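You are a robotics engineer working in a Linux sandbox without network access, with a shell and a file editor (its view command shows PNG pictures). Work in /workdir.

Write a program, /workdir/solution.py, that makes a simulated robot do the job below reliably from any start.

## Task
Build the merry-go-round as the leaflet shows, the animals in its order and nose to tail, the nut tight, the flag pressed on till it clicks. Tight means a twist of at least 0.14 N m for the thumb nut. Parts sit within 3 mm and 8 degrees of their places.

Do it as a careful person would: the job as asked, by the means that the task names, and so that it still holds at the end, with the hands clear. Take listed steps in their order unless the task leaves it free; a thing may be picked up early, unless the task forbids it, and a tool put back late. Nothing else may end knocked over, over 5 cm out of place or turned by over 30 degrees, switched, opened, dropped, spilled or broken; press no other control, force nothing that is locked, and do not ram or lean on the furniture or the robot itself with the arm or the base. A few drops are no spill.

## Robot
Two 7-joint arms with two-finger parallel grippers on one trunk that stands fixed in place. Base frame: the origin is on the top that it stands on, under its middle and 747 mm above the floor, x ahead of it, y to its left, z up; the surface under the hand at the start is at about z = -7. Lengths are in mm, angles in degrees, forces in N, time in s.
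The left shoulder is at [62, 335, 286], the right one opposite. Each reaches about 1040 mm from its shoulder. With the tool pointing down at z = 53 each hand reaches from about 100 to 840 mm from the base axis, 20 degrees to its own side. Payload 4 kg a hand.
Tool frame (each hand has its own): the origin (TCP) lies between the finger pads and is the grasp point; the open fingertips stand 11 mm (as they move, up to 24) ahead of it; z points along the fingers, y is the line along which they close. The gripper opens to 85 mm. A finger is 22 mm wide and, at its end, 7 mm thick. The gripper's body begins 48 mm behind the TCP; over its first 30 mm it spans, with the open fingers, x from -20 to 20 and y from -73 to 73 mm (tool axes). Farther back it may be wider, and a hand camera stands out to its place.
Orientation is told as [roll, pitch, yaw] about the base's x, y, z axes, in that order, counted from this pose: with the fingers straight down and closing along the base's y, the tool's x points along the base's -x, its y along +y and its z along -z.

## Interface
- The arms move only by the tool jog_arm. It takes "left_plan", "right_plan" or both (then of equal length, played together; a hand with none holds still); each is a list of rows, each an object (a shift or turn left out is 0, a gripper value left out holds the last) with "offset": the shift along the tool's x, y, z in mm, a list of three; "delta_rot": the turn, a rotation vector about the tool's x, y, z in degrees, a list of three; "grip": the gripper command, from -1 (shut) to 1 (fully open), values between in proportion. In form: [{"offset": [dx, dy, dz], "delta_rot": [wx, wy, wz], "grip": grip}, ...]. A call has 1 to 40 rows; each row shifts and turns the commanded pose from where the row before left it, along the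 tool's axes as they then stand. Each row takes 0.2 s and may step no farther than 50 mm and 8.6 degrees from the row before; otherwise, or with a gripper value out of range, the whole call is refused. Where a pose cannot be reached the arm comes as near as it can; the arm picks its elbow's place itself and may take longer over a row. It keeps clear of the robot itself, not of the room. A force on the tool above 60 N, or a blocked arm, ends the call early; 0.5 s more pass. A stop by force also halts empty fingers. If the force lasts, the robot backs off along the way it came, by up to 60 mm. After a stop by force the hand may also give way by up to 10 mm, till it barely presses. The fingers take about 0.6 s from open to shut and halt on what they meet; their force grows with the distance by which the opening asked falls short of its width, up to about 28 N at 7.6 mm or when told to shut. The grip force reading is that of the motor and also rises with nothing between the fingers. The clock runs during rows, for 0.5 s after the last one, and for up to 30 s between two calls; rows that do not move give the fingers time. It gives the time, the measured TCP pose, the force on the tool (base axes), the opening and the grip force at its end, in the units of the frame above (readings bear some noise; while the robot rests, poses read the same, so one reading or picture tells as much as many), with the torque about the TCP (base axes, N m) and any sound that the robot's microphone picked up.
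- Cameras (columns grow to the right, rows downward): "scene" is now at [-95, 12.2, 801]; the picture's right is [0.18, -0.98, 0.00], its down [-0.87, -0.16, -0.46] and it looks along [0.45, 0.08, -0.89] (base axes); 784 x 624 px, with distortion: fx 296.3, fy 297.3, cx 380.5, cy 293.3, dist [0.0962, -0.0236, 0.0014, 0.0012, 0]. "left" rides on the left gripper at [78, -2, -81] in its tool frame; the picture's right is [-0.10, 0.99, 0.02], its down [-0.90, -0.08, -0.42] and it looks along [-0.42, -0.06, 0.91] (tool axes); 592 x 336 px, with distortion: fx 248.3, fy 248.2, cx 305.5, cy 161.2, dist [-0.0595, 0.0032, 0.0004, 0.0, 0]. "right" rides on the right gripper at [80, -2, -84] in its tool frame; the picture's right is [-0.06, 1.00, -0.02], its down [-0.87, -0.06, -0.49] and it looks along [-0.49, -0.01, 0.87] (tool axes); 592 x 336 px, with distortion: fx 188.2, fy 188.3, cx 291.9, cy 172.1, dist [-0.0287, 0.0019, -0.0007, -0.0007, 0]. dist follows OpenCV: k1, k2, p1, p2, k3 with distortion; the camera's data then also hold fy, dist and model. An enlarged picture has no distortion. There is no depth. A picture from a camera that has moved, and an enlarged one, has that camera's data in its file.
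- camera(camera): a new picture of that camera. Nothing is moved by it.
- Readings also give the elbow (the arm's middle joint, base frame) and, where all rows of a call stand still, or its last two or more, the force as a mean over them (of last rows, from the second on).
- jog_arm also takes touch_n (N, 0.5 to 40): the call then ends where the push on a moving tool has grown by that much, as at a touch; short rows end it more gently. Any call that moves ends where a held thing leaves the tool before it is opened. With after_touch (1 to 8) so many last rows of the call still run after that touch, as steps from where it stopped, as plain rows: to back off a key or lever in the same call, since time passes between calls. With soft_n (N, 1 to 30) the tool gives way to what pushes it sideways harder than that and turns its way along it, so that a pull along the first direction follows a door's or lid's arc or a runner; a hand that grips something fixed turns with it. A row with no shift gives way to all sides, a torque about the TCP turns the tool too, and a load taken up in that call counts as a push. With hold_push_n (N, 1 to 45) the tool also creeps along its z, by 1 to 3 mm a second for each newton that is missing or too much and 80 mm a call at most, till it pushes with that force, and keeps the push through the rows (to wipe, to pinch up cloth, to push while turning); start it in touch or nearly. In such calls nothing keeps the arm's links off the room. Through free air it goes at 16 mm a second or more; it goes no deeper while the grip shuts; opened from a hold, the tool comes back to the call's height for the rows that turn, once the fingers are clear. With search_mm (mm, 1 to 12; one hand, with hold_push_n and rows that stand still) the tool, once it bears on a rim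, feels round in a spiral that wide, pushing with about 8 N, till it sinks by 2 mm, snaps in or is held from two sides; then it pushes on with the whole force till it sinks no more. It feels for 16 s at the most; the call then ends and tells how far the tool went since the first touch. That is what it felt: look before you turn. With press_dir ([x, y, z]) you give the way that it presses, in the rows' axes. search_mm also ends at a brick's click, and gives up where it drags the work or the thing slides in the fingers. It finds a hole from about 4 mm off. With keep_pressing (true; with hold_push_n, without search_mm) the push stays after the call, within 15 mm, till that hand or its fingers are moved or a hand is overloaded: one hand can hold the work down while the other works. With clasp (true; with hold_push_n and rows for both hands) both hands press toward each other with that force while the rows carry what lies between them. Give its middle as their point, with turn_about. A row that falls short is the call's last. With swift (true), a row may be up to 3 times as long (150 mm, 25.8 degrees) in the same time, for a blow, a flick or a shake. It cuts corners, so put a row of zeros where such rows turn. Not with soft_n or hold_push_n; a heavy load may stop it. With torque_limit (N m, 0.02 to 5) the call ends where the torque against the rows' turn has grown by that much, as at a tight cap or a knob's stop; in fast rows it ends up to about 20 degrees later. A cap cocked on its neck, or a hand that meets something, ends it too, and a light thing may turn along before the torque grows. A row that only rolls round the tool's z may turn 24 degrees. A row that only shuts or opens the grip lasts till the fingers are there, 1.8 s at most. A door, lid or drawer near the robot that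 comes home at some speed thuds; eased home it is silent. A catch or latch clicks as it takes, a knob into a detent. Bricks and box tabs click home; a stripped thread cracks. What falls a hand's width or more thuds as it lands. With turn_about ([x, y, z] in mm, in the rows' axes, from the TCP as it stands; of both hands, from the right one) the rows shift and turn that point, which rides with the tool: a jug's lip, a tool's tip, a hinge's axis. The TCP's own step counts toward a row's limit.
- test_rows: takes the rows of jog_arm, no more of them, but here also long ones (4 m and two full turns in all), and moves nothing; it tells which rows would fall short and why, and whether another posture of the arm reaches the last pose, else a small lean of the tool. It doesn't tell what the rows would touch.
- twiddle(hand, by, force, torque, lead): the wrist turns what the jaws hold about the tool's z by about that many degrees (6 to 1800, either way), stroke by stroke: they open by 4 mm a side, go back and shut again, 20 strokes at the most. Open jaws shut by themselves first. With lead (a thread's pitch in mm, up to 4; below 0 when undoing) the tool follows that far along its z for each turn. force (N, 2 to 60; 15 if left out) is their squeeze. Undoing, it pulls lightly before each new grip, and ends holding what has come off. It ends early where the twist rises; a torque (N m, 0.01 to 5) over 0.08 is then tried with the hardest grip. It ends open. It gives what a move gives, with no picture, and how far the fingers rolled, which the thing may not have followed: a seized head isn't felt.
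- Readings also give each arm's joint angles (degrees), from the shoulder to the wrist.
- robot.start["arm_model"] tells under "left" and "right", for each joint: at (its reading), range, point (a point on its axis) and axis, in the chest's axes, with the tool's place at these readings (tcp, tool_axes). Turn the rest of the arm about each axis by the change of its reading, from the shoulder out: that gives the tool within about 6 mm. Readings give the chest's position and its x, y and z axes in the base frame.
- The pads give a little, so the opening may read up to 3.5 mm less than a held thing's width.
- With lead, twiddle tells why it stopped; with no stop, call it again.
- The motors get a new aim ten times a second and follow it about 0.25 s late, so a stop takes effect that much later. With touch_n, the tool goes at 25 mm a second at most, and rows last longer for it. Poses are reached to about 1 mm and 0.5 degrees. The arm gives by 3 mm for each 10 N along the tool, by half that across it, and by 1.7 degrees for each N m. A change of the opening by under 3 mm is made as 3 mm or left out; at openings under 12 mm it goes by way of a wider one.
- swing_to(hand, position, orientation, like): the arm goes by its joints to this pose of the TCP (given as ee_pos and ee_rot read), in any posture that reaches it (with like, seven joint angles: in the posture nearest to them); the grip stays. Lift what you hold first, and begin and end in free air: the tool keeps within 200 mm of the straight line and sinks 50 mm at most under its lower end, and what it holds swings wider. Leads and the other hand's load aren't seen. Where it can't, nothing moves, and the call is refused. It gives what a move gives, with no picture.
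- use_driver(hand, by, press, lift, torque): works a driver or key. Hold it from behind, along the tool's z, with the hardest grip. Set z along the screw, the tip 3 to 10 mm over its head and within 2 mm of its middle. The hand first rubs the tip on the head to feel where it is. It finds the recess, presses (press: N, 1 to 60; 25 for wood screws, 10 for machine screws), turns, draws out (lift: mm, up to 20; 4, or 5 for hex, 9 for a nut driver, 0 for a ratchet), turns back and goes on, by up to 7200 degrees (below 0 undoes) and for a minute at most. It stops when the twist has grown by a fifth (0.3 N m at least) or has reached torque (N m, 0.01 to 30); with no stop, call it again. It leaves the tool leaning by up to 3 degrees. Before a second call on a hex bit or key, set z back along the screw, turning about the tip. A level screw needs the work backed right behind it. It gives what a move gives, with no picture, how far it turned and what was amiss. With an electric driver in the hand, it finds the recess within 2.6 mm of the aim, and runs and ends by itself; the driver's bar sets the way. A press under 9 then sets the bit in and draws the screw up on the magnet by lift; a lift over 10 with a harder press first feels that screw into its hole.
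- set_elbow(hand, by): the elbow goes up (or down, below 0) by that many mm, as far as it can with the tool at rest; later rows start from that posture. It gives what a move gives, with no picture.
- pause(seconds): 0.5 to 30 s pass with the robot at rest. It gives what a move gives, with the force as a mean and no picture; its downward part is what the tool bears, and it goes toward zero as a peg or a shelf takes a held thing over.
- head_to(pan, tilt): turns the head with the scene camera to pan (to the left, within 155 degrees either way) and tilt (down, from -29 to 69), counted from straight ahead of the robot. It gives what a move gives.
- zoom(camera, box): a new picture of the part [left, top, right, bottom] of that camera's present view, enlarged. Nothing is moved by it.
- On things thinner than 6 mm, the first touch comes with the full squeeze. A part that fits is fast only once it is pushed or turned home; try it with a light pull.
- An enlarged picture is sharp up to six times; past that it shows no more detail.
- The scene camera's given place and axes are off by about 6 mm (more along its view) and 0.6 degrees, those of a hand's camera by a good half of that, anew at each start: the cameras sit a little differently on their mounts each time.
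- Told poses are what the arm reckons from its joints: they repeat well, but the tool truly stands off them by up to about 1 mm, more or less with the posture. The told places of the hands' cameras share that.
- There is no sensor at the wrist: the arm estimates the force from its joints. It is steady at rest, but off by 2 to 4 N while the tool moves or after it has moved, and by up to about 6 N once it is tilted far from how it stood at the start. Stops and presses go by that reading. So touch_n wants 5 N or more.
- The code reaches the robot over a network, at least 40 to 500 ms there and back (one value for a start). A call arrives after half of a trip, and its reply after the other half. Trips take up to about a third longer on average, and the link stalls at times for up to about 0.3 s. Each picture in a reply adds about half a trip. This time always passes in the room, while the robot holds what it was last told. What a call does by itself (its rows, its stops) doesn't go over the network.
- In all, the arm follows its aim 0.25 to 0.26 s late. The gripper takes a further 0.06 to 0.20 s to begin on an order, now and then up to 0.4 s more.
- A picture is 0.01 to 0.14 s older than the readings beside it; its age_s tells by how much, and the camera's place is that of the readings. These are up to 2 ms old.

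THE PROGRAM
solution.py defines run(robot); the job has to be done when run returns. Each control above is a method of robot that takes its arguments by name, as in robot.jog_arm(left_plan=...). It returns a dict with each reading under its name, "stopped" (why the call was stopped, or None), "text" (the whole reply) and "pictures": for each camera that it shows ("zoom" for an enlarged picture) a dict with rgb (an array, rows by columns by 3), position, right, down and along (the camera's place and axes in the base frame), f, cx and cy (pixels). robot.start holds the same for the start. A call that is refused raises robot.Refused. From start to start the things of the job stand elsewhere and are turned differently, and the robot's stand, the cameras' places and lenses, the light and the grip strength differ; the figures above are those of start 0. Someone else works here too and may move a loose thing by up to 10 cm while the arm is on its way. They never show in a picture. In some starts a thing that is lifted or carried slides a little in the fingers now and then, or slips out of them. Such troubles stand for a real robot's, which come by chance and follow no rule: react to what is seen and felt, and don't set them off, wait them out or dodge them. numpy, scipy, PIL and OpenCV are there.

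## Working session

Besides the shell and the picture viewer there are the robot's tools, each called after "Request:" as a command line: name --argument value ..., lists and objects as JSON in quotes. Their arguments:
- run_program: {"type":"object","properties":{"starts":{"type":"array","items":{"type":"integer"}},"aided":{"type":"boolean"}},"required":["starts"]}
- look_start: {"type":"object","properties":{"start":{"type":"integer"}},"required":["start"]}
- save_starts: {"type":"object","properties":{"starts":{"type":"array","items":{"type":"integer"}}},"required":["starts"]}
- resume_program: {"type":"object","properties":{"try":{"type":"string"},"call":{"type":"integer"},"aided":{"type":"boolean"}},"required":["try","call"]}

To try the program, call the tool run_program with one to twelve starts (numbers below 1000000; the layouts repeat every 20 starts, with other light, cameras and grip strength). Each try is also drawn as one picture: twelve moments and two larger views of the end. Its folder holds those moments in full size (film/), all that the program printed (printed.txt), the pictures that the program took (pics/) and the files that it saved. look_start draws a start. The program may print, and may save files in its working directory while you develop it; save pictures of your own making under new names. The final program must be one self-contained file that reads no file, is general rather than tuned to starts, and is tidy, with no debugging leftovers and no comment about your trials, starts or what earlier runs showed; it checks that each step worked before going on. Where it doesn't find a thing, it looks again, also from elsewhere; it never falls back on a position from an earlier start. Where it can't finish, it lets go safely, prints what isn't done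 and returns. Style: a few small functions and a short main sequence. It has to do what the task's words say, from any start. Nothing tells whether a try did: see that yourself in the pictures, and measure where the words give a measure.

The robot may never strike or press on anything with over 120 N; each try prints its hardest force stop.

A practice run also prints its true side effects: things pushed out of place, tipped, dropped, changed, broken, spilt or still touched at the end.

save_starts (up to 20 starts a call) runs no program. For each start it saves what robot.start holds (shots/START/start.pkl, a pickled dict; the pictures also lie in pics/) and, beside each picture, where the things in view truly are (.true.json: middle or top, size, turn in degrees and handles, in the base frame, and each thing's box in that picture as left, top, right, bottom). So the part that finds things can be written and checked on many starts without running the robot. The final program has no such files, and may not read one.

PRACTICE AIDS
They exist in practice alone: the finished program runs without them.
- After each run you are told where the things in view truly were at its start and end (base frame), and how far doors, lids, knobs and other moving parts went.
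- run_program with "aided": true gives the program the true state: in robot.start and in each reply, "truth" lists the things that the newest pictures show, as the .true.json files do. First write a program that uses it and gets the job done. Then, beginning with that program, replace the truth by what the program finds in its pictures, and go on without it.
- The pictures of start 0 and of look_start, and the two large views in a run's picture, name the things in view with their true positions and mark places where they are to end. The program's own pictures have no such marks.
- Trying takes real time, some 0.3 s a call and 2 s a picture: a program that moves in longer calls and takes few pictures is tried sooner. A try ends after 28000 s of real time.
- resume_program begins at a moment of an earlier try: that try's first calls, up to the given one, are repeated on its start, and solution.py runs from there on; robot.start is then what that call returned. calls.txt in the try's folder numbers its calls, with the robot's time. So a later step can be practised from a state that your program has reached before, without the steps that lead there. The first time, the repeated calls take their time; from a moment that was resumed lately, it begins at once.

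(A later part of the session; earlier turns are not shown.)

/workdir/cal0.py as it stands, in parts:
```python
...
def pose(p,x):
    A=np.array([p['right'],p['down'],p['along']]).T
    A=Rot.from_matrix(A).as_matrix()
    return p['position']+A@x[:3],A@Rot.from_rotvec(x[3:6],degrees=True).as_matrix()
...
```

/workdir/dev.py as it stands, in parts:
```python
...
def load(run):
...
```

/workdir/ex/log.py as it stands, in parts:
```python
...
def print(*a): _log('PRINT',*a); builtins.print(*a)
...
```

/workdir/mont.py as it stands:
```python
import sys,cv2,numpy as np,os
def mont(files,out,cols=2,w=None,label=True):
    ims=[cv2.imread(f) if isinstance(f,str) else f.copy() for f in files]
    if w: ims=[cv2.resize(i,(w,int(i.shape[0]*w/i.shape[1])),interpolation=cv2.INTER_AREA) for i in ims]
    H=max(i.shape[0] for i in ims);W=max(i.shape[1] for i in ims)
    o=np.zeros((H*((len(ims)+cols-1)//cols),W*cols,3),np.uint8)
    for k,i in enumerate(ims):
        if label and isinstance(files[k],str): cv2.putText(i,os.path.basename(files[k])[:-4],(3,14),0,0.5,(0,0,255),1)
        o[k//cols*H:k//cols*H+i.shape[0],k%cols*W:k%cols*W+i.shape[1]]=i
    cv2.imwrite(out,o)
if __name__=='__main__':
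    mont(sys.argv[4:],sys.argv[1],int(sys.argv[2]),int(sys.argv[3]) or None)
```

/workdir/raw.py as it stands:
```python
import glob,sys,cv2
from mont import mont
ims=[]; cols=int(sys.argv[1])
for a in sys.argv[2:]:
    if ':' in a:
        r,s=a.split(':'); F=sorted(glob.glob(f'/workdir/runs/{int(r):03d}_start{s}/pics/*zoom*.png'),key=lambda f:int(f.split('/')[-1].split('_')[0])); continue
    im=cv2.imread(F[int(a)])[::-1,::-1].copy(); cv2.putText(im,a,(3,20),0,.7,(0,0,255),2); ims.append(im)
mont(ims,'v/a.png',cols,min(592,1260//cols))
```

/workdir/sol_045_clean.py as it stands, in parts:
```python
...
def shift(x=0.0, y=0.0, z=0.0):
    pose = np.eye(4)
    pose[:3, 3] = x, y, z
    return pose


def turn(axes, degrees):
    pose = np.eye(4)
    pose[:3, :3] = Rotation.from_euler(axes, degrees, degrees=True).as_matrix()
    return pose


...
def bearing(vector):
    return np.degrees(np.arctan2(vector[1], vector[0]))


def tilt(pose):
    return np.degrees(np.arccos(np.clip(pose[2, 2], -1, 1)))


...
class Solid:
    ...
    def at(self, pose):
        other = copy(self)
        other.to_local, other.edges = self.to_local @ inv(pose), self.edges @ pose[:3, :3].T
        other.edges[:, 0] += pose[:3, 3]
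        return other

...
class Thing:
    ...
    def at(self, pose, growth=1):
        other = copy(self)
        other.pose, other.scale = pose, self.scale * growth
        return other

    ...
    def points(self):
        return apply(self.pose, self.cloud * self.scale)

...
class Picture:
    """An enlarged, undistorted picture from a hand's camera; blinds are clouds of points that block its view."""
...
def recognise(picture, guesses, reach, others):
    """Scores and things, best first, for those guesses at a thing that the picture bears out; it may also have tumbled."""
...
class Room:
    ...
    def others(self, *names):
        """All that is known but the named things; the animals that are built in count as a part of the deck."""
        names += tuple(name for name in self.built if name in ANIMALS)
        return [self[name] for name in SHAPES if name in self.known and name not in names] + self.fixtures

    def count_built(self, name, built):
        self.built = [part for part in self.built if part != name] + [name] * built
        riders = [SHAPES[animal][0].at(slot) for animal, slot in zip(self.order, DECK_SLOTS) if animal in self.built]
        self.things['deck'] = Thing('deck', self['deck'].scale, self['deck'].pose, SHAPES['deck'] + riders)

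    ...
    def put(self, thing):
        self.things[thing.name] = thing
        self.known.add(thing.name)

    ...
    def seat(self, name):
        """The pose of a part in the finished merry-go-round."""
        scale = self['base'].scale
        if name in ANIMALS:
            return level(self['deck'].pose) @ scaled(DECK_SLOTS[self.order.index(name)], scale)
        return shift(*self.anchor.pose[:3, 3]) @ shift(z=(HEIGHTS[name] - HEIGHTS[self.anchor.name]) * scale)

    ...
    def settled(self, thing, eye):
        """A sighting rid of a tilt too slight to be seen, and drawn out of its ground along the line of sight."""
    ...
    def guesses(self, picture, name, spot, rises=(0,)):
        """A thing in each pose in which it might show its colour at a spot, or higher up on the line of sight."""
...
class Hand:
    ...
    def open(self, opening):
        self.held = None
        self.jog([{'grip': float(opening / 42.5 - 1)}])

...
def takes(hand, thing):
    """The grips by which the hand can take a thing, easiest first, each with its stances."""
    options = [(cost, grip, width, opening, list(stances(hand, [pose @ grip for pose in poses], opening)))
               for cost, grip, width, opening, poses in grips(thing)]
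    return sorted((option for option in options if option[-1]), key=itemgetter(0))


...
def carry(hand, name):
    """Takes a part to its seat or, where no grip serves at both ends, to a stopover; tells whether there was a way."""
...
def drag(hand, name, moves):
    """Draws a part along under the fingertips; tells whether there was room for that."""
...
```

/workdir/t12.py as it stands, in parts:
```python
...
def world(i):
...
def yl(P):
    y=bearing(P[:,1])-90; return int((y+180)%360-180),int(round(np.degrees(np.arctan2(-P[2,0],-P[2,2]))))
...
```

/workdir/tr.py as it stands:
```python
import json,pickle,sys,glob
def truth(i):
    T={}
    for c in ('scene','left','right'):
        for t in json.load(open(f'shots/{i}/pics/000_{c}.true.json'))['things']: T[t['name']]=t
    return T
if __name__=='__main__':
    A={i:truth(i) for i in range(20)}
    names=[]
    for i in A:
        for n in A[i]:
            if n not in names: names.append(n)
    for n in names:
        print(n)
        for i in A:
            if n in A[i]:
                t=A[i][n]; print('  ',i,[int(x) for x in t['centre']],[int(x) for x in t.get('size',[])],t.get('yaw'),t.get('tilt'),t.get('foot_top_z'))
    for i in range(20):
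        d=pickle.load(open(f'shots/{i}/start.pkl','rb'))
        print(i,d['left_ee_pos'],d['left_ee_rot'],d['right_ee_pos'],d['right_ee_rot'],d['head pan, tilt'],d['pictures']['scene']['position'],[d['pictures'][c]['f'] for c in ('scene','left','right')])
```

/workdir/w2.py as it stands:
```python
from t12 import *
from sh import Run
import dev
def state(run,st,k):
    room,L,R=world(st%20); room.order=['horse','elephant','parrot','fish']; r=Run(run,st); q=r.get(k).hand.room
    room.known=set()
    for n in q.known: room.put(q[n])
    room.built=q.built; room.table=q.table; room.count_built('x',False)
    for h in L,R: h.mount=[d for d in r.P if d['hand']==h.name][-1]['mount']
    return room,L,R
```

View /workdir/runs/045_start66/film.png

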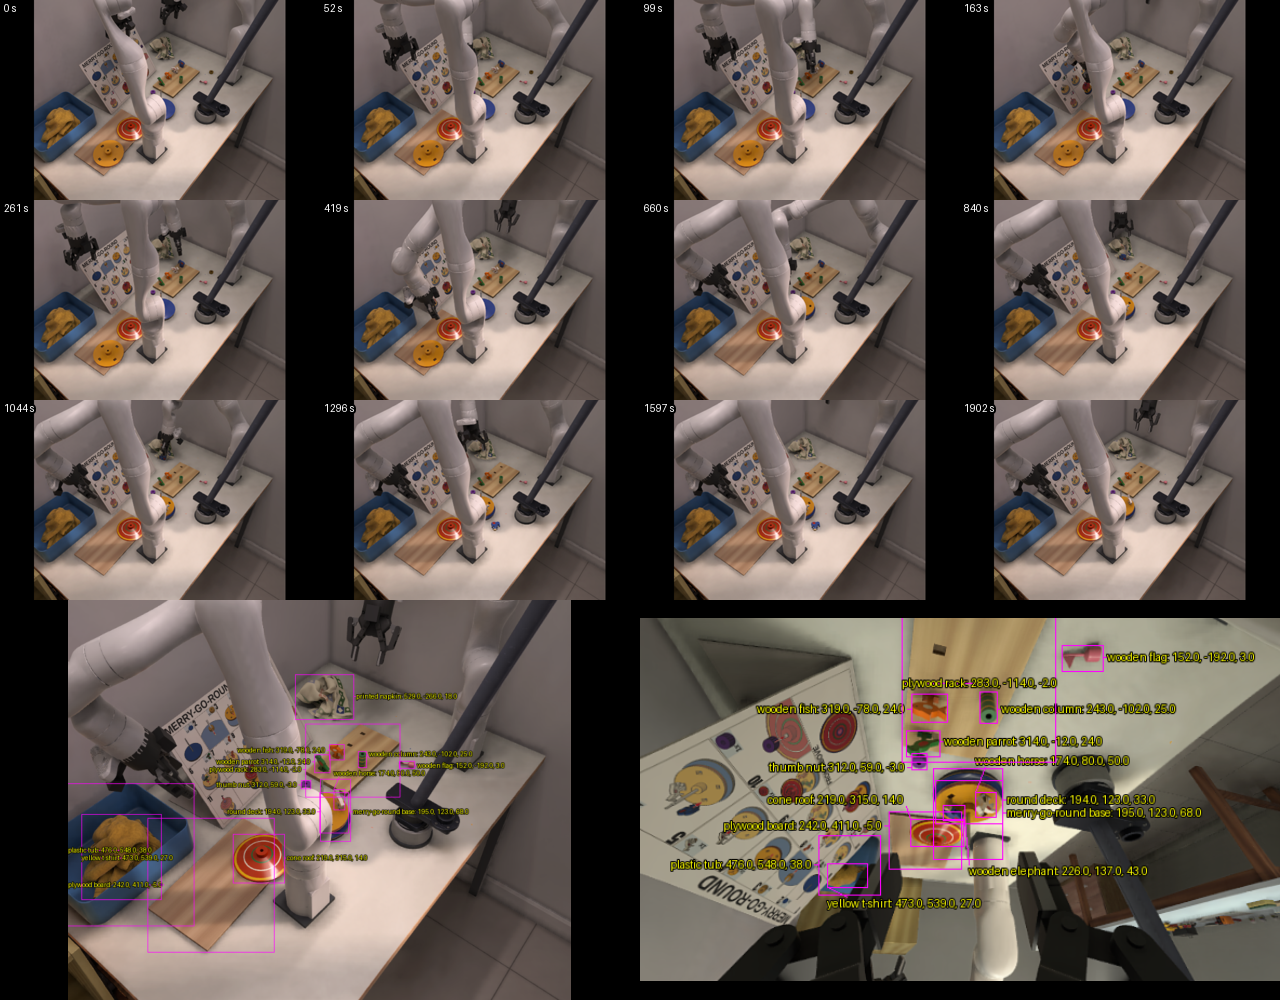

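View /workdir/runs/045_start58/film.png

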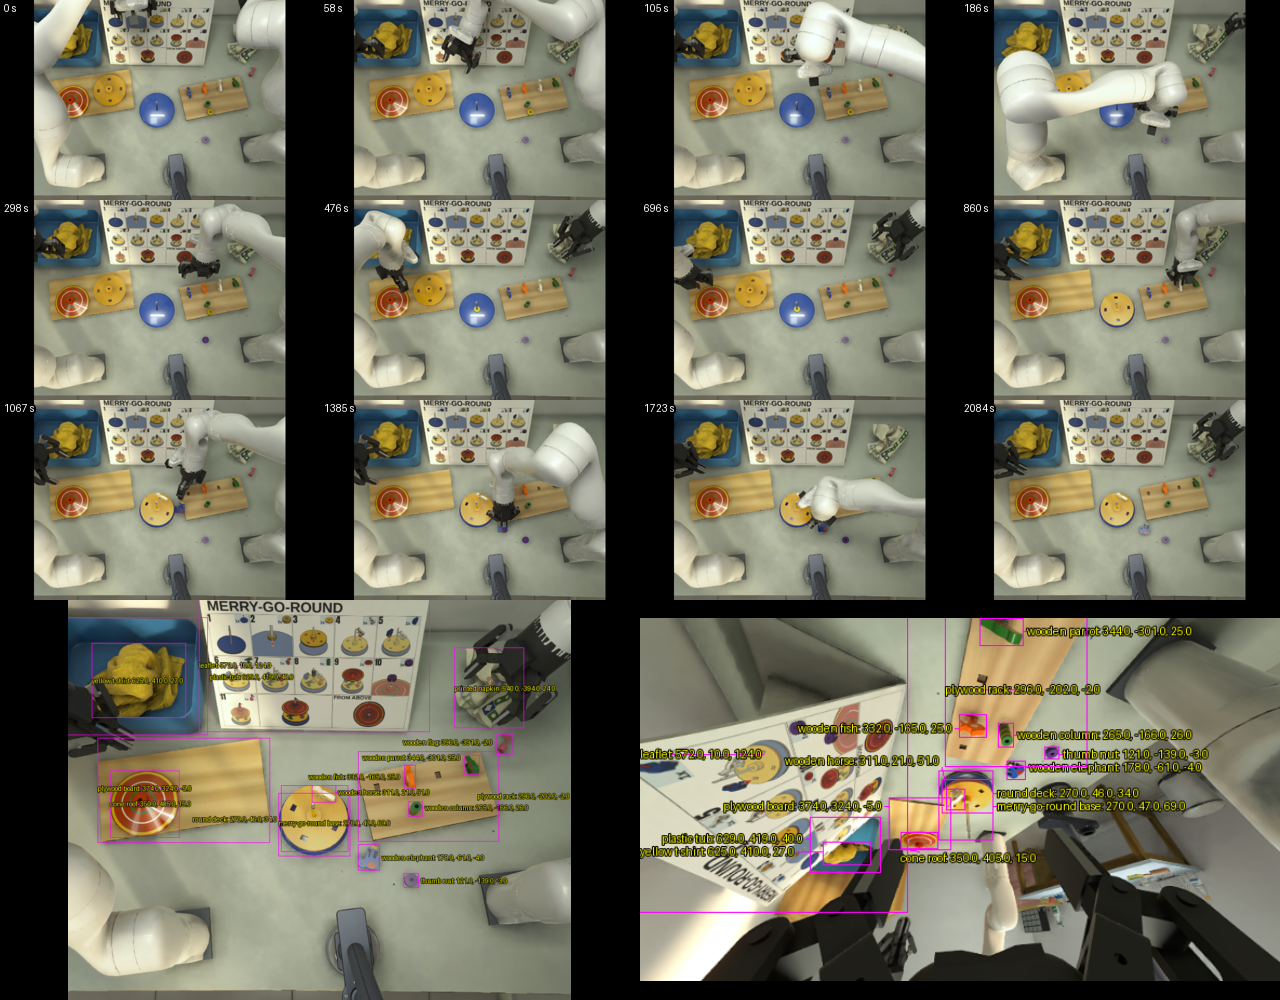

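```bash
cd /workdir && cat > raw2.py <<'EOF'
import glob,sys,cv2
from mont import mont
r,s,a,b,step=map(int,sys.argv[1:6]); D=f'/workdir/runs/{r:03d}_start{s}'
T={int(l.split()[0]):l.split()[1] for l in open(D+'/calls.txt') if l.split()[0].isdigit()}
F=sorted(glob.glob(D+'/pics/*zoom*.png'),key=lambda f:int(f.split('/')[-1].split('_')[0])); ims=[]
for k in range(a,min(b,len(F)),step):
    n=int(F[k].split('/')[-1].split('_')[0]); im=cv2.imread(F[k])[::-1,::-1].copy(); cv2.putText(im,f'{k} {n}',(3,40),0,1.4,(0,0,255),3); ims.append(im)
mont(ims,sys.argv[6] if len(sys.argv)>6 else 'v/a.png',7,200); print(len(F))
EOF
python raw2.py 45 66 104 188 1 v/a.png; python raw2.py 45 58 135 219 1 v/b.png
```

```text
227
214
```

View /workdir/v/a.png

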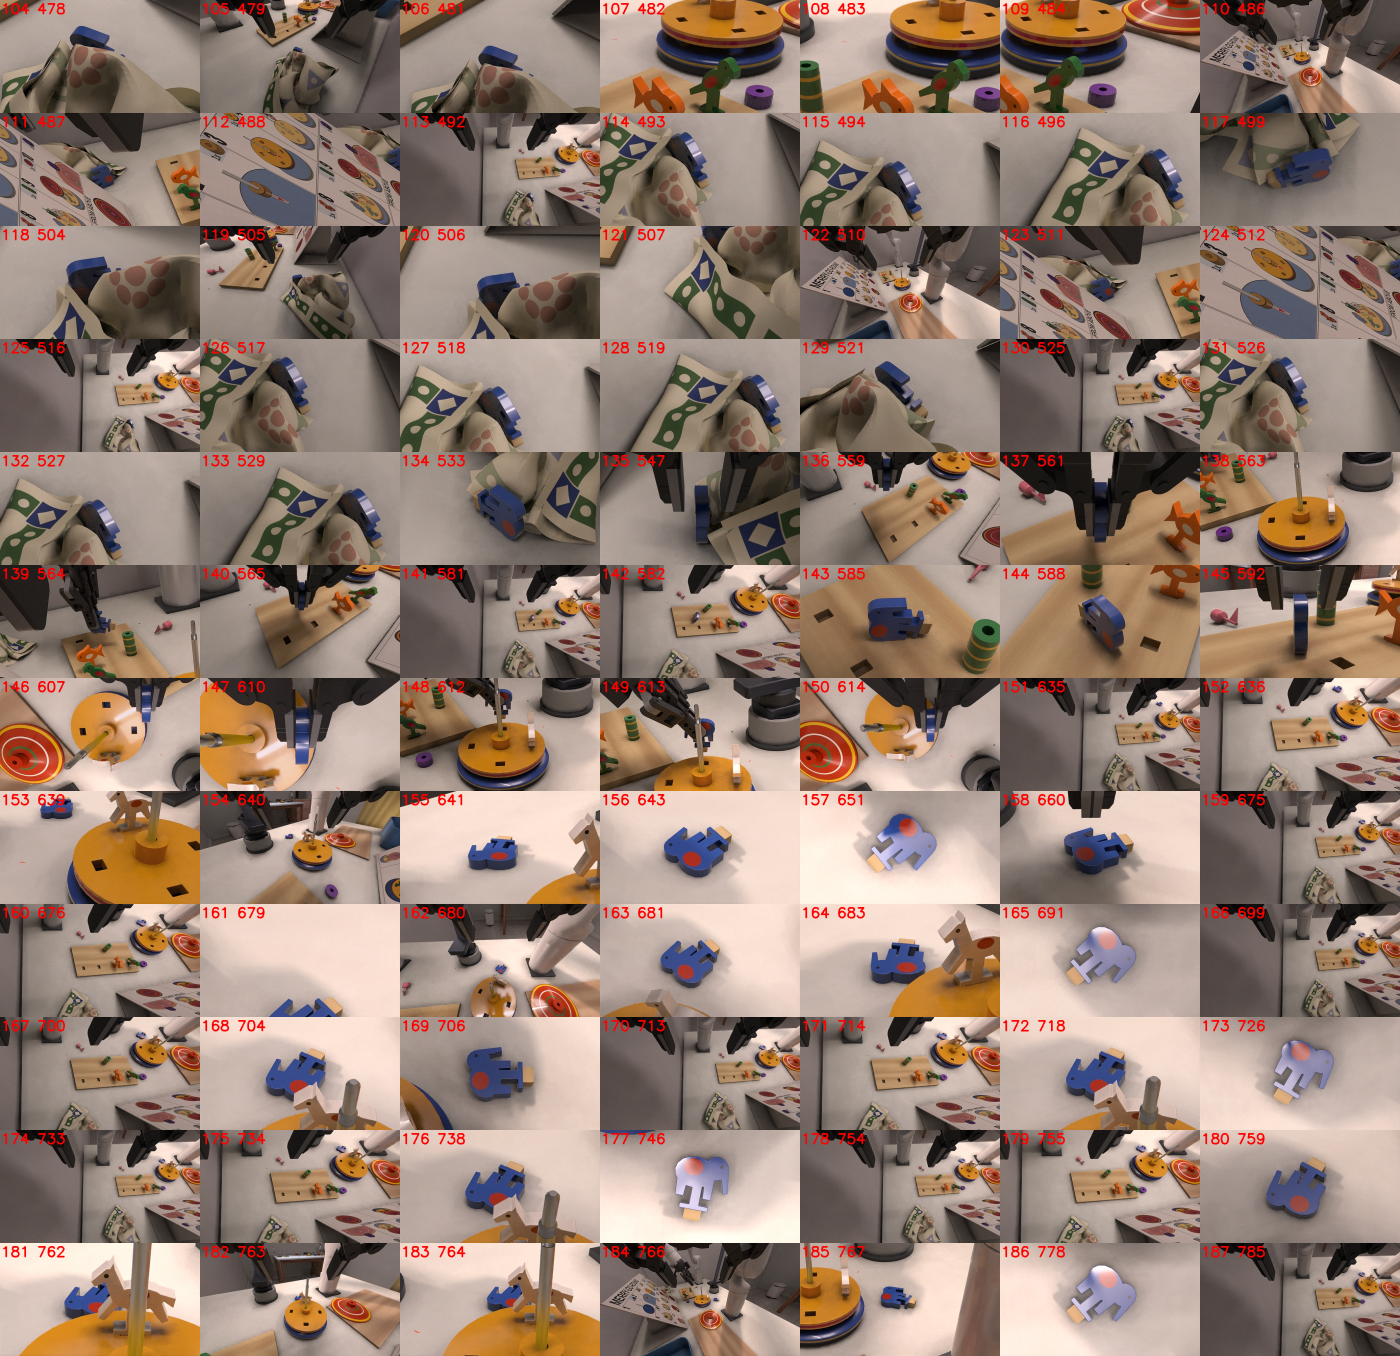

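View /workdir/v/b.png

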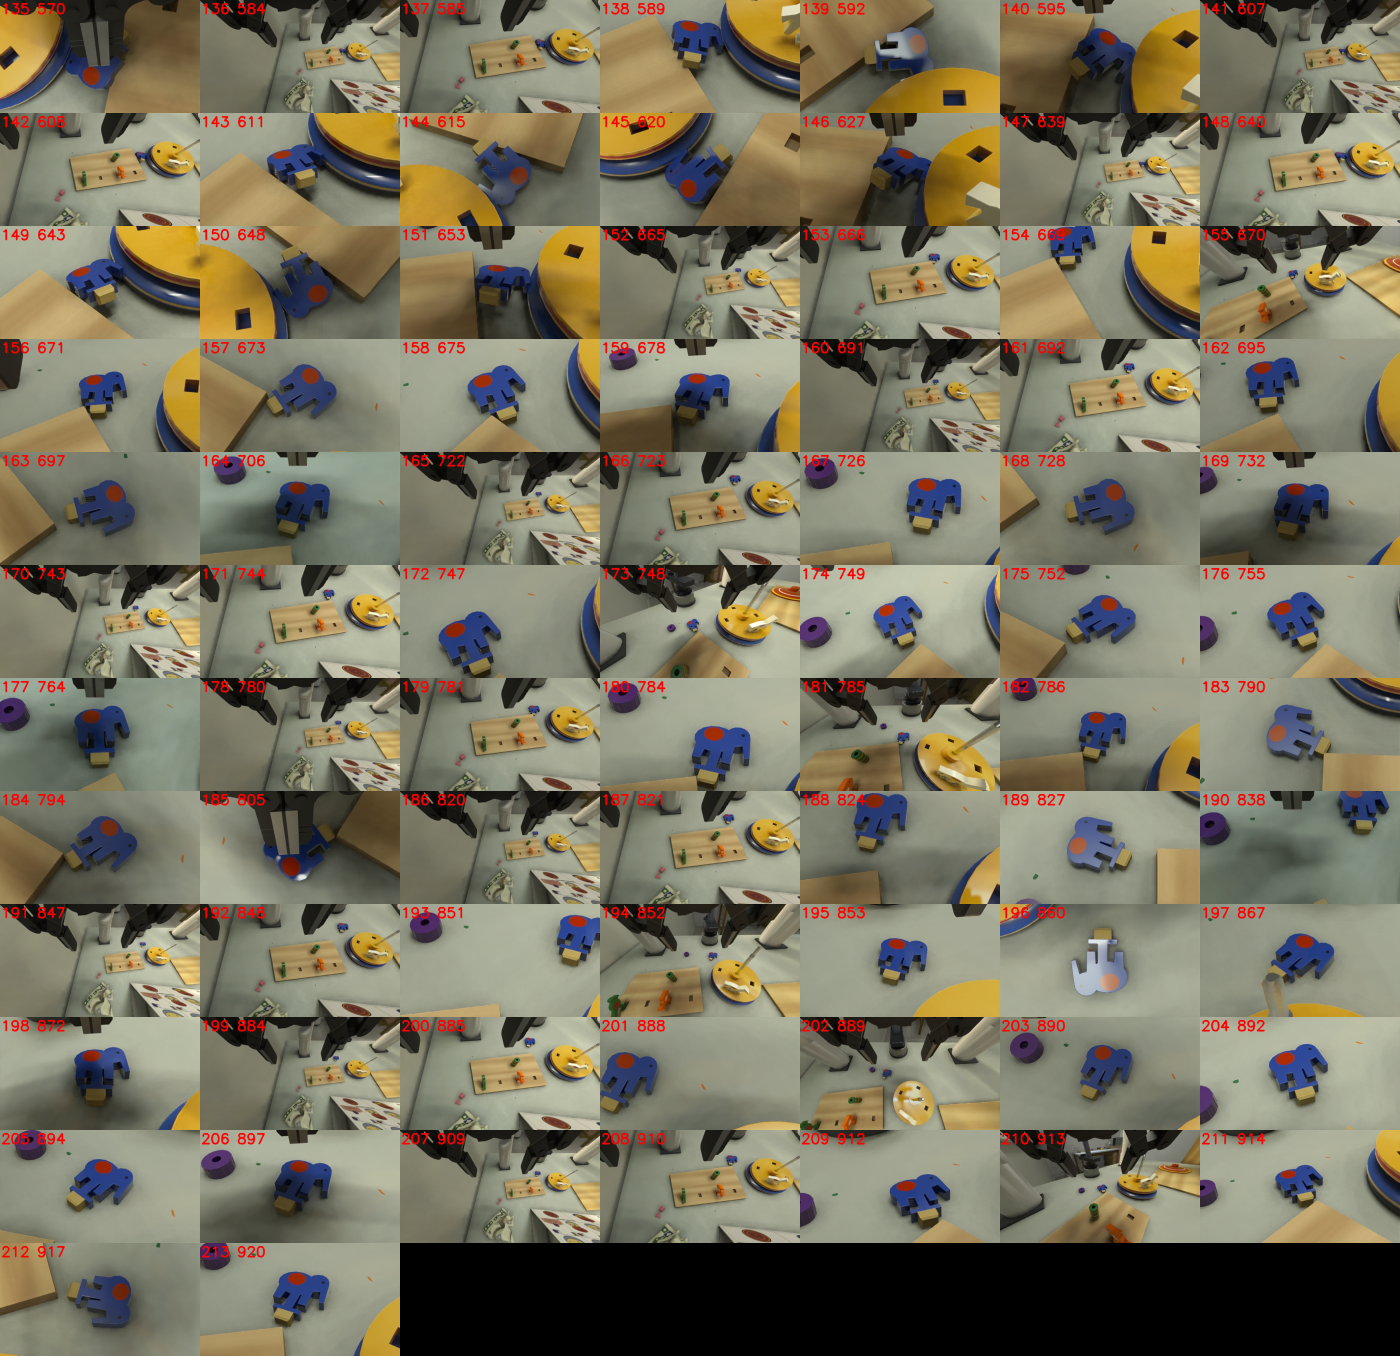

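```bash
cd /workdir && python raw2.py 45 66 188 227 1 v/b.png; python raw.py 3 45:66 144 145 146 147 149 150; cat t12.py | head -40; cat t42.py; awk '$1>=560 && $1<=600' runs/045_start66/calls.txt | tr '\n' ';' | sed 's/ s jog_arm//g'
```

```text
227
# offline planner test with true poses
from dev import *
from tr import truth
class Rob:
    Refused=KeyError
    def __init__(s,i): s.start=pickle.load(open(f'shots/{i}/start.pkl','rb'))
    def camera(s,camera): return s.start
def world(i):
    T={k.split()[-1]:v for k,v in truth(i).items()}; room=Room(); rob=Rob(i)
    s=T['rack']['size'][0]/280; b=T['base']; room.measure(Thing('base',s,shift(*b['centre'][:2],b['foot_top_z'][0])))
    for n in SHAPES:
        if n in T and n!='base':
            t=T[n]; R=turn('z',t['yaw']+90*(n in('rack','leaflet')))
            if n=='flag': R=turn('ZYZ',[t['yaw']-91,t['tilt'],76])
            P=shift(*(t['centre']-apply(R,room[n].box.mean(0)*room[n].scale)))@R
            if n=='leaflet': P=shift(*t['centre'])@R@shift(-95,0,-132.5)
            if n in RINGS: P[2,3]=room.ground(P[:3,3],n) if t['foot_top_z'][0]<room.table+3 else room.table+14*s
            if n=='rack': P[2,3]=room.table
            room.note(room[n].at(P))
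    x=max(420,max(room["deck"].middle[0],room["roof"].middle[0])+85); room.fixtures.append(Thing('tub',1,shift(x+150,b['centre'][1]+420,room.table),[block(300,340,100,shift(z=100))]))
    L,R=Hand(rob,room,'left'),Hand(rob,room,'right'); L.partner,R.partner=R,L; L.grey=R.grey=128
    for h in L,R: h.pose=h.parking=post(h)
    return room,L,R
def yl(P):
    y=bearing(P[:,1])-90; return int((y+180)%360-180),int(round(np.degrees(np.arctan2(-P[2,0],-P[2,2]))))
if __name__=='__main__':
  for i in map(int,sys.argv[1:]):
    room,L,R=world(i); room.order=['horse','elephant','parrot','fish']; o=[]; t0=time.time()
    def way(h,P):
        h.joints=[0]*6+[posture(h.shoulder,h.pose)[5]*h.side]
        return '' if h.clear_way(P) else ' NOWAY'
    def pick(h,n,pose,w,op):
        h.opening=op; o.append(f"{n[:4]} {yl(pose)}{'t' if op-w<10 else ''}{way(h,pose@BACK)}"); h.pose=pose; h.opening=w
        h.held=room[n].at(inv(pose)@room[n].pose); o[-1]+=f'x{h.held.middle[0]:.0f}' if n in ANIMALS else h.name[0]; room.known.discard(n)
    def place(h,holder,goal,op):
        rise=30 if holder=='rack' or h.held.name in ANIMALS else room.table+161*h.held.scale+20-goal[2,3]
        P=goal@inv(h.held.pose); global done
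        o[-1]+=f">{yl(P)}{' RACK' if holder=='rack' else ''}{way(h,shift(z=rise)@P)}"; room.note(h.held.at(goal)); h.held=None; h.pose=P@BACK; done=holder!='rack'
    def stroke(h,n,P):
        h.opening=0; h.pose=h.parking; o.append(f"STROKE{h.name[0]} {_yl(P[0])}>{_yl(P[-1])}{len(P)}{way(h,P[0]@BACK)}")
from w2 import *
run,st,k=map(int,sys.argv[1:4]); n=sys.argv[4]
room,L,R=state(run,st,k)
G=drag.__globals__; G['pick']=lambda h,n,p,*a:print('PICK',h.name,yl(p),a); G['place']=lambda h,holder,g,o:print('PLACE',holder,g[:3,3],tilt(g),bearing(g[:,2]))
G['stroke']=lambda h,P,n:print('STROKE',h.name,yl(P[0]),yl(P[-1]),posture(h.shoulder,P[-1])); G['locate']=lambda *a:print('locate')
t0=time.time(); print(carry(R,n),time.time()-t0)
560 1149.4;561 1150.3;562 1151.1;563 1152.0;564 1152.9;565 1153.7;566 1154.6;567 1155.5;568 1156.6;569 1160.0;570 1161.0;571 1162.3;572 1164.3;573 1166.7;574 1169.7;575 1171.0;576 1172.5;577 1172.7 s zoom;578 1173.1 s zoom;579 1177.8;580 1180.0;581 1180.1 s zoom;582 1185.5 s zoom;583 1185.8 s zoom;584 1190.1;585 1190.3 s zoom;586 1193.9;587 1195.8;588 1197.7;589 1199.1 s set_elbow;590 1201.0;591 1202.5;592 1203.8 s set_elbow;593 1204.0 s zoom;594 1210.5;595 1212.5;596 1214.4;597 1216.3;598 1218.1;599 1219.3 s set_elbow;600 1220.4;
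```

View /workdir/v/a.png

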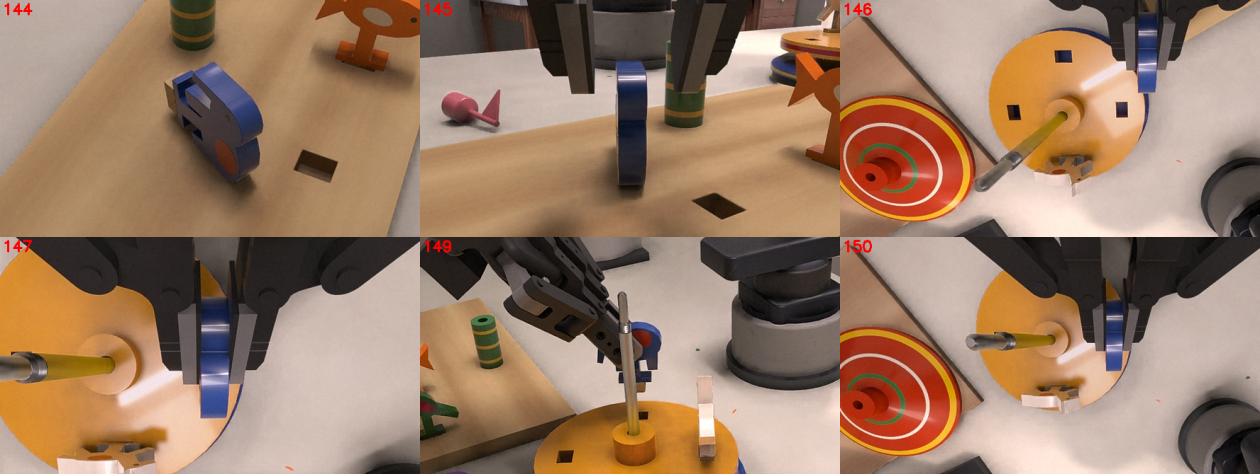

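View /workdir/v/b.png

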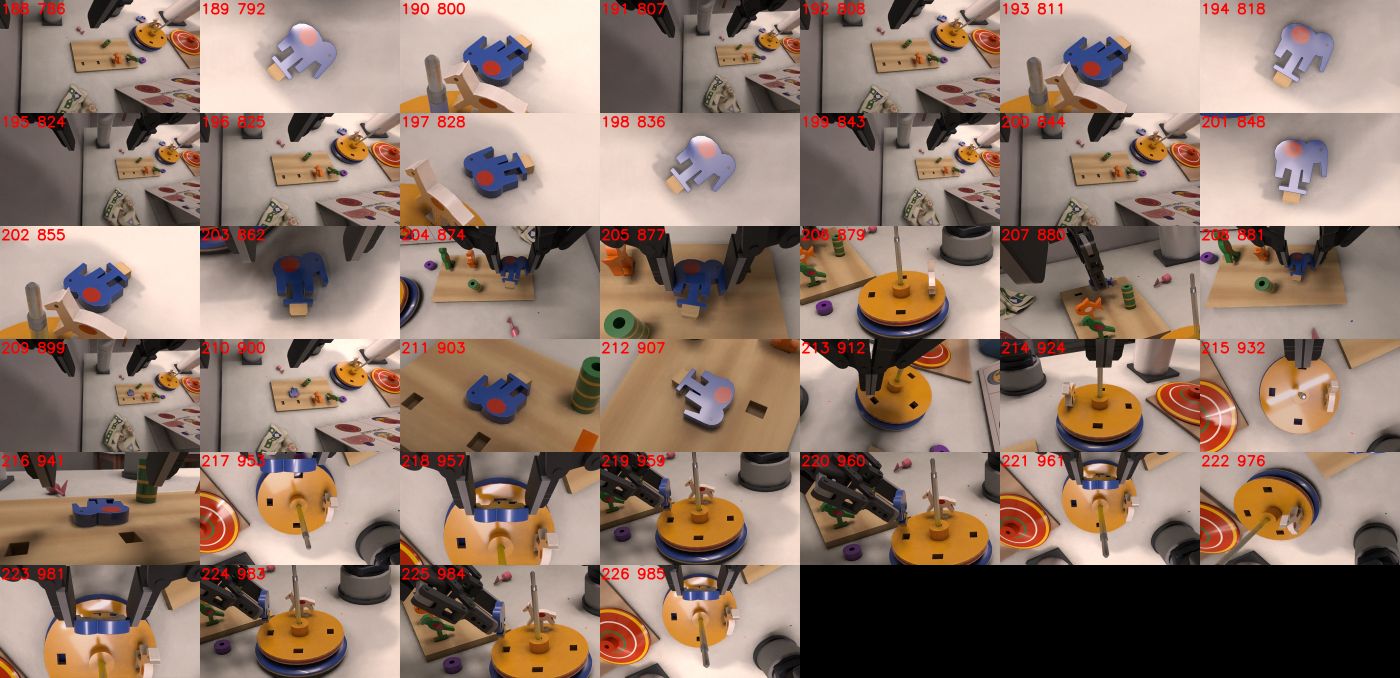

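```bash
cd /workdir && cat t51.py; sed -n 150,237p src/b_shapes.py; grep -n "def posture" -A32 src/a_pose.py; cat runs/045_start58/pics/920_zoom.json | tr -d ' \n'; echo; cat runs/045_start66/pics/746_zoom.json | tr -d ' \n'; cat dev.py | head -20
```

```text
# planner coverage for fallen parts
from w2 import *
from multiprocessing import Pool
import dev
G=drag.__globals__
def job(a):
    seed,names=a; rng=np.random.default_rng(seed); n=names[seed%len(names)]; i=int(rng.integers(40))
    try: room,L,R=world(i)
    except KeyError: return f'{seed} skip'
    room.order=['horse','elephant','parrot','fish']; seq=['collar','deck',*room.order,'column','roof','nut','flag']
    if room[n].pose is None: return f'{seed} skip'
    for m in seq[:seq.index(n)]:
        room.put(room[m].at(room.seat(m)@turn('z',rng.uniform(0,360)*(m=='deck')))); room.count_built(m,True)
    th=room[n]; A=th.attitudes(); k=int(rng.choice([1,2,1,2,1,2,*range(3,len(A))])) if n in ANIMALS else int(rng.integers(len(A)))
    while True:
        u=rng.choice([0,1,rng.random()]); p=th.middle*u+room['base'].middle*(1-u)+rng.normal(0,55,3)
        t=th.at(turn('z',rng.uniform(0,360))@A[k]); t=t.at(shift(*(p-t.middle)[:2],room.ground(p,n))@t.pose)
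        if room.gap(t.at(shift(z=.5)@t.pose))>0 and (room.ground(p,n)<room.table+16 or n in ANIMALS and room.ground(p,n)>room.table+33): break
    room.put(t); o=[]; S={'done':False}
    def pick(h,n,pose,w,op): o.append(f"{h.name[0]}{yl(pose)}")
    def place(h,holder,goal,op): room.put(room[n].at(goal)); o[-1]+=f">{holder}{tilt(goal):.0f}"; S['done']=holder!='rack'
    def stroke(h,P,m):
        if m=='deck' and n!='deck': o.append('turn'); return
        t=room[m].at(P[-1]@inv(P[0])@room[m].pose); t=t.at(shift(z=room.ground(t.middle,m)-t.points[:,2].min())@t.pose); room.put(t); o.append(f'drag{h.name[0]}')
    G.update(pick=pick,place=place,stroke=stroke,locate=lambda *a:None); t0=time.time()
    for _ in range(8):
        h=nearer_hand(R,n)
        if not any(m(e,n) for m,e in product((carry,drag),(h,h.partner))):
            room.setbacks+=2; o.append('X')
            if room.setbacks>2: break
        if S['done']: break
    return f"{seed} {'ok ' if S['done'] else 'BAD'} w{i} {n} a{k} {(t.middle-room['base'].pose[:3,3]).round()} y{bearing(t.pose[:,2]):.0f} {time.time()-t0:.0f}s "+' '.join(o)
if __name__=='__main__':
    names=sys.argv[3:] or ANIMALS
    for r in Pool(2).imap_unordered(job,[(s,names) for s in range(int(sys.argv[1]),int(sys.argv[2]))]): print(r,flush=True)
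}


class Thing:
    """A model at its size, with the pose where it was last seen (None if that is not known)."""

    def __init__(self, name, scale=1.0, pose=None, solids=None):
        self.name, self.scale, self.pose = name, scale, pose
        self.solids = solids or SHAPES[name]
        self.edges = np.concatenate([solid.edges for solid in self.solids])
        self.box = np.array([self.edges[:, 0].min(0), self.edges[:, 0].max(0)])
        self.cloud = self.edges[::len(self.edges) // 400 + 1, 0]
        if name in ('base', 'deck'):  # their striped rims show edges that the models do not have
            self.edges = self.edges[self.edges[:, 0, 2] > 9]
        bend = (unit(self.edges[:, 2]) * unit(self.edges[:, 3])).sum(1)
        self.marked = (bend < 0.8) | (bend > 0.9999)

    def at(self, pose, growth=1):
        other = copy(self)
        other.pose, other.scale = pose, self.scale * growth
        return other

    def turned(self, rotation):
        return self.at(shift(*self.middle) @ rotation @ shift(*-self.middle) @ self.pose)

    def centred(self, point):
        return self.at(shift(*(point - self.middle)) @ self.pose)

    @property
    def middle(self):
        return apply(self.pose, self.box.mean(0) * self.scale)

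    @property
    def patch(self):
        return apply(self.pose, np.multiply(PATCHES[self.name][2], self.scale))

    @property
    def size(self):
        return np.ptp(self.box, axis=0) * self.scale

    @property
    def points(self):
        return apply(self.pose, self.cloud * self.scale)

    def alike(self):
        """All the poses in which it takes up the same room."""
        if self.name in (*ANIMALS, 'rack', 'leaflet') or self.solids != SHAPES[self.name]:
            return [self.pose]
        if self.name == 'deck':
            return [self.pose @ turn('z', yaw) for yaw in range(0, 360, 90)]
        ends = [self.pose]
        if self.name in RINGS:
            ends.append(self.pose @ shift(z=self.size[2]) @ turn('x', 180))
        return [shift(*end[:3, 3]) @ turn('ZYZ', [bearing(end[:, 2]), tilt(end), spin])
                for end, spin in product(ends, range(0, 360, 20)) if tilt(end) < 135]

    def attitudes(self):
        """The poses in which it may stand or lie on a level top, at one heading."""
        fallen = [turn('YZ', angles) for angles in FALLEN.get(self.name, ())]
        return [np.eye(4)] + [shift(z=-self.at(way).points[:, 2].min()) @ way for way in fallen]

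    def resting_ways(self):
        """Its attitudes at all the headings that look different."""
        yaws = range(*{'deck': (0, 360, 4), 'rack': (-40, 41, 4), 'leaflet': (-32, 33, 4)}.get(self.name, (0, 360, 12)))
        return [turn('z', yaw) @ way for way in self.attitudes()
                for yaw in ([0] if self.name in ('base', 'roof', *RINGS) and tilt(way) < 1 else yaws)]

    def distance(self, points, far):
        """How far points lie outside it; infinite for those that are clearly farther than far."""
        local = apply(inv(self.pose), points) / self.scale
        near = ((local > self.box[0] - far) & (local < self.box[1] + far)).all(-1)
        gap = np.full(near.shape, np.inf)
        if near.any():
            gap[near] = np.min([solid.distance(local[near]) for solid in self.solids], axis=0) * self.scale
        return gap

    def visible_edges(self, eye, others=(), most=2000):
        """Points and directions of at most so many edges that show from a place, in the model's own frame."""
        sight = unit(apply(inv(self.pose), eye) / self.scale - self.edges[:, 0])
        facing = (self.edges[:, 2:] * sight[:, None]).sum(2)
        shown = np.flatnonzero(np.where(self.marked, facing.max(1) > 0.12, facing.prod(1) < 0))
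        shown = shown[np.linspace(0, len(shown) - 1, min(most, len(shown)), dtype=int)]
        edges, sight = self.edges[shown], sight[shown]
        steps = 1 + np.arange(14)[:, None] ** 1.7
        rays = apply(self.pose, (edges[:, :1] + sight[:, None] * steps) * self.scale)
        free = np.all([thing.distance(rays, 0).min(1) > -0.1 for thing in (self, *others)], axis=0)
        return edges[free, 0], edges[free, 1]

93:def posture(shoulder, pose):
94-    """The six joint angles that give a tool pose."""
95-    wrist = apply(pose, [0, 0, -WRIST]) - shoulder
96-    span = np.clip(norm(wrist), 150, 730)
97-    bend = np.arccos((span ** 2 - UPPER_ARM ** 2 - FOREARM ** 2) / (2 * UPPER_ARM * FOREARM))
98-    pitch = np.degrees(np.arccos(unit(wrist)[2]) - np.arcsin(FOREARM * np.sin(bend) / span))
99-    pan, bend = bearing(wrist), np.degrees(bend)
100-    rest = turn('ZY', [pan, pitch + bend]).T[:3, :3] @ pose[:3, :3] * [-1, -1, 1]
101-    return np.array([pan, pitch, bend, bearing(rest[:, 2]), tilt(rest), bearing(rest[2] * [-1, 1, 1])])
102-
103-
104-def cheapest(options, surcharge):
105-    """The item of (cost, item) pairs that costs least with its surcharge; None if all cost infinitely much."""
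106-    best = np.inf, None
107-    for cost, item in sorted(options, key=itemgetter(0)):
108-        if cost < best[0] - 0.3:
109-            best = min(best, (cost + surcharge(item), item), key=itemgetter(0))
110-    return best[1]
{"position":[370.0,-46.8,221.0],"right":[-0.0151,-0.9976,0.0681],"down":[-0.7668,0.0552,0.6395],"along":[-0.6417,-0.0425,-0.7658],"f":1051.5,"cx":295.7,"cy":172.6,"age_s":0.047}
{"position":[83.3,154.2,290.9],"right":[0.6527,0.7564,-0.0434],"down":[0.755,-0.6541,-0.0454],"along":[-0.0627,-0.0031,-0.9981],"f":1074.6,"cx":295.9,"cy":165.1,"age_s":0.101}import pickle,glob,time,sys
for f in sorted(glob.glob('/workdir/src/*.py')): exec(compile(open(f).read(),f,'exec'))
from mont import mont
np.set_printoptions(precision=2,suppress=True,linewidth=200)
class H: pass
def load(run):
    L=pickle.load(open(run+'/log.pkl','rb')); meta=L[0]; hands={}
    for n in ('left','right'):
        h=hands[n]=H(); h.name=n; h.mount=meta['mount'][n]; h.mount[:3,:3]=Rotation.from_matrix(h.mount[:3,:3]).as_matrix(); h.told=h.mount
        h.grey=np.median([p for p in L[1:] if p['hand']==n and p['tag']=='wide'][-1]['rgb'][:200,150:450].reshape(-1,3),0)
    P=[]
    for p in L[1:]:
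        h=hands[p['hand']]; h.pose,h.opening=p['tool'],p['w']; q=Picture(h,p); q.tag=p['tag']; q.raw=p['rgb']; P.append(q)
    return meta['truth'],hands,P
RUNS=sorted(glob.glob('/workdir/runs/01[67]_*'),key=lambda r:int(r.split('start')[1]))
def draw(p,*things,others=(),k=1):
    im=np.uint8(np.clip(p.rgb[...,::-1]*140*(.6+.4*p.clear[...,None])+30*(1-p.clear[...,None]),0,255)); im=cv2.resize(im,None,fx=k,fy=k,interpolation=cv2.INTER_CUBIC)
    for t in things:
        for u in p.outline(t,others)[1]: cv2.circle(im,tuple(np.int32(((u+.5)*k-.5)*8)),8,(255,255,0),-1,cv2.LINE_AA,3)
    return np.ascontiguousarray(im[::-1,::-1])
```

```bash
cd /workdir && cat > t55.py <<'EOF'
from w2 import *
import json
def ray(run,n,z):
    d=json.load(open(f'runs/{run}/pics/{n}_zoom.json')); o=np.array(d['position'])
    def f(u,v):
        r=np.array(d['along'])+np.array(d['right'])*(u-d['cx'])/d['f']+np.array(d['down'])*(v-d['cy'])/d['f']; return o+r*(z-o[2])/r[2]
    return f,d
def case(st):
    room,L,R=world(st%20); room.order=['horse','elephant','parrot','fish']
    for m in 'collar','deck','horse':
        room.put(room[m].at(room.seat(m)@turn('z',{58:57-90,66:-25-90}[st]*(m=='deck')))); room.count_built(m,True)
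    n={58:920,66:746}[st]; f,d=ray(f'045_start{st}',n,room.table+8)
    cam=shift(*d['position']); cam[:3,:3]=np.c_[d['right'],d['down'],d['along']]
    rgb=cv2.imread(f'runs/045_start{st}/pics/{n}_zoom.png')[...,::-1]; R.grey=np.median(rgb.reshape(-1,3),0)/1.35
    tool=cam@inv(R.mount); p=Picture(R,dict(rgb=rgb,f=d['f'],cx=d['cx'],cy=d['cy']),tool,[])
    found=recognise(p,list(room.guesses(p,'elephant',f(296,168))),14,room.others('elephant')); th=room.settled(found[0][1],p.eye); room.put(th)
    print(found[0][0],th.middle,tilt(th.pose),bearing(th.pose[:,2]),th.points[:,2].min(),room.table,room['horse'].middle,room['base'].middle)
    return room,L,R
if __name__=='__main__':
  room,L,R=case(int(sys.argv[1])); th=room['elephant']; room.setbacks=2
  G=drag.__globals__; G['pick']=lambda h,n,p,*a:print('PICK',h.name,yl(p),a); G['place']=lambda h,holder,g,o:print('PLACE',holder,g[:3,3],tilt(g),bearing(g[:,2]))
  G['stroke']=lambda h,P,n:print('STROKE',h.name,yl(P[0]),(P[-1]-P[0])[:3,3]); G['locate']=lambda *a:print('locate')
  for h in R,L:
    t0=time.time(); o=takes(h,th); print(h.name,len(o),sorted({yl(p[2]) for x in o for p in x[-1]}),carry(h,'elephant'),time.time()-t0)
EOF
(timeout 500 python t55.py 58 > /tmp/a 2>&1 &  timeout 500 python t55.py 66 > /tmp/b 2>&1; wait); cat /tmp/a /tmp/b
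```

```text
0.8374502479465368 [183.46 -60.23  -2.38] 90.33129201184953 154.30708490751692 -7.442982887783124 -9.0 [310.97  20.91  50.74] [270.   47.   69.2]
PICK right (154, 7) (44.68571428571428, 58.68571428571428)
PLACE rack [ 292.18 -130.81    9.46] 89.99999999999999 124.99999999999999
right 30 [(-25, -56), (-25, -50), (-25, -43), (-25, -36), (-25, -29), (-25, -22), (-25, -14), (-25, -7), (154, -7), (154, 0), (154, 7), (154, 14), (154, 22), (154, 29), (154, 36)] True 29.042362689971924
PICK left (154, -7) (44.68571428571428, 58.68571428571428)
PLACE rack [ 292.18 -130.81    9.46] 89.99999999999999 124.99999999999999
left 12 [(-25, -14), (-25, -7), (154, -7), (154, 0), (154, 7), (154, 14)] True 7.123741626739502
0.9557741522167366 [ 64.81 153.1    0.42] 90.11222566887304 -51.775156514290174 -4.906001724850234 -9.0 [175.17  80.44  49.86] [195.   124.    68.05]
right 0 [] False 0.4862384796142578
left 0 [] False 1.0058395862579346
```

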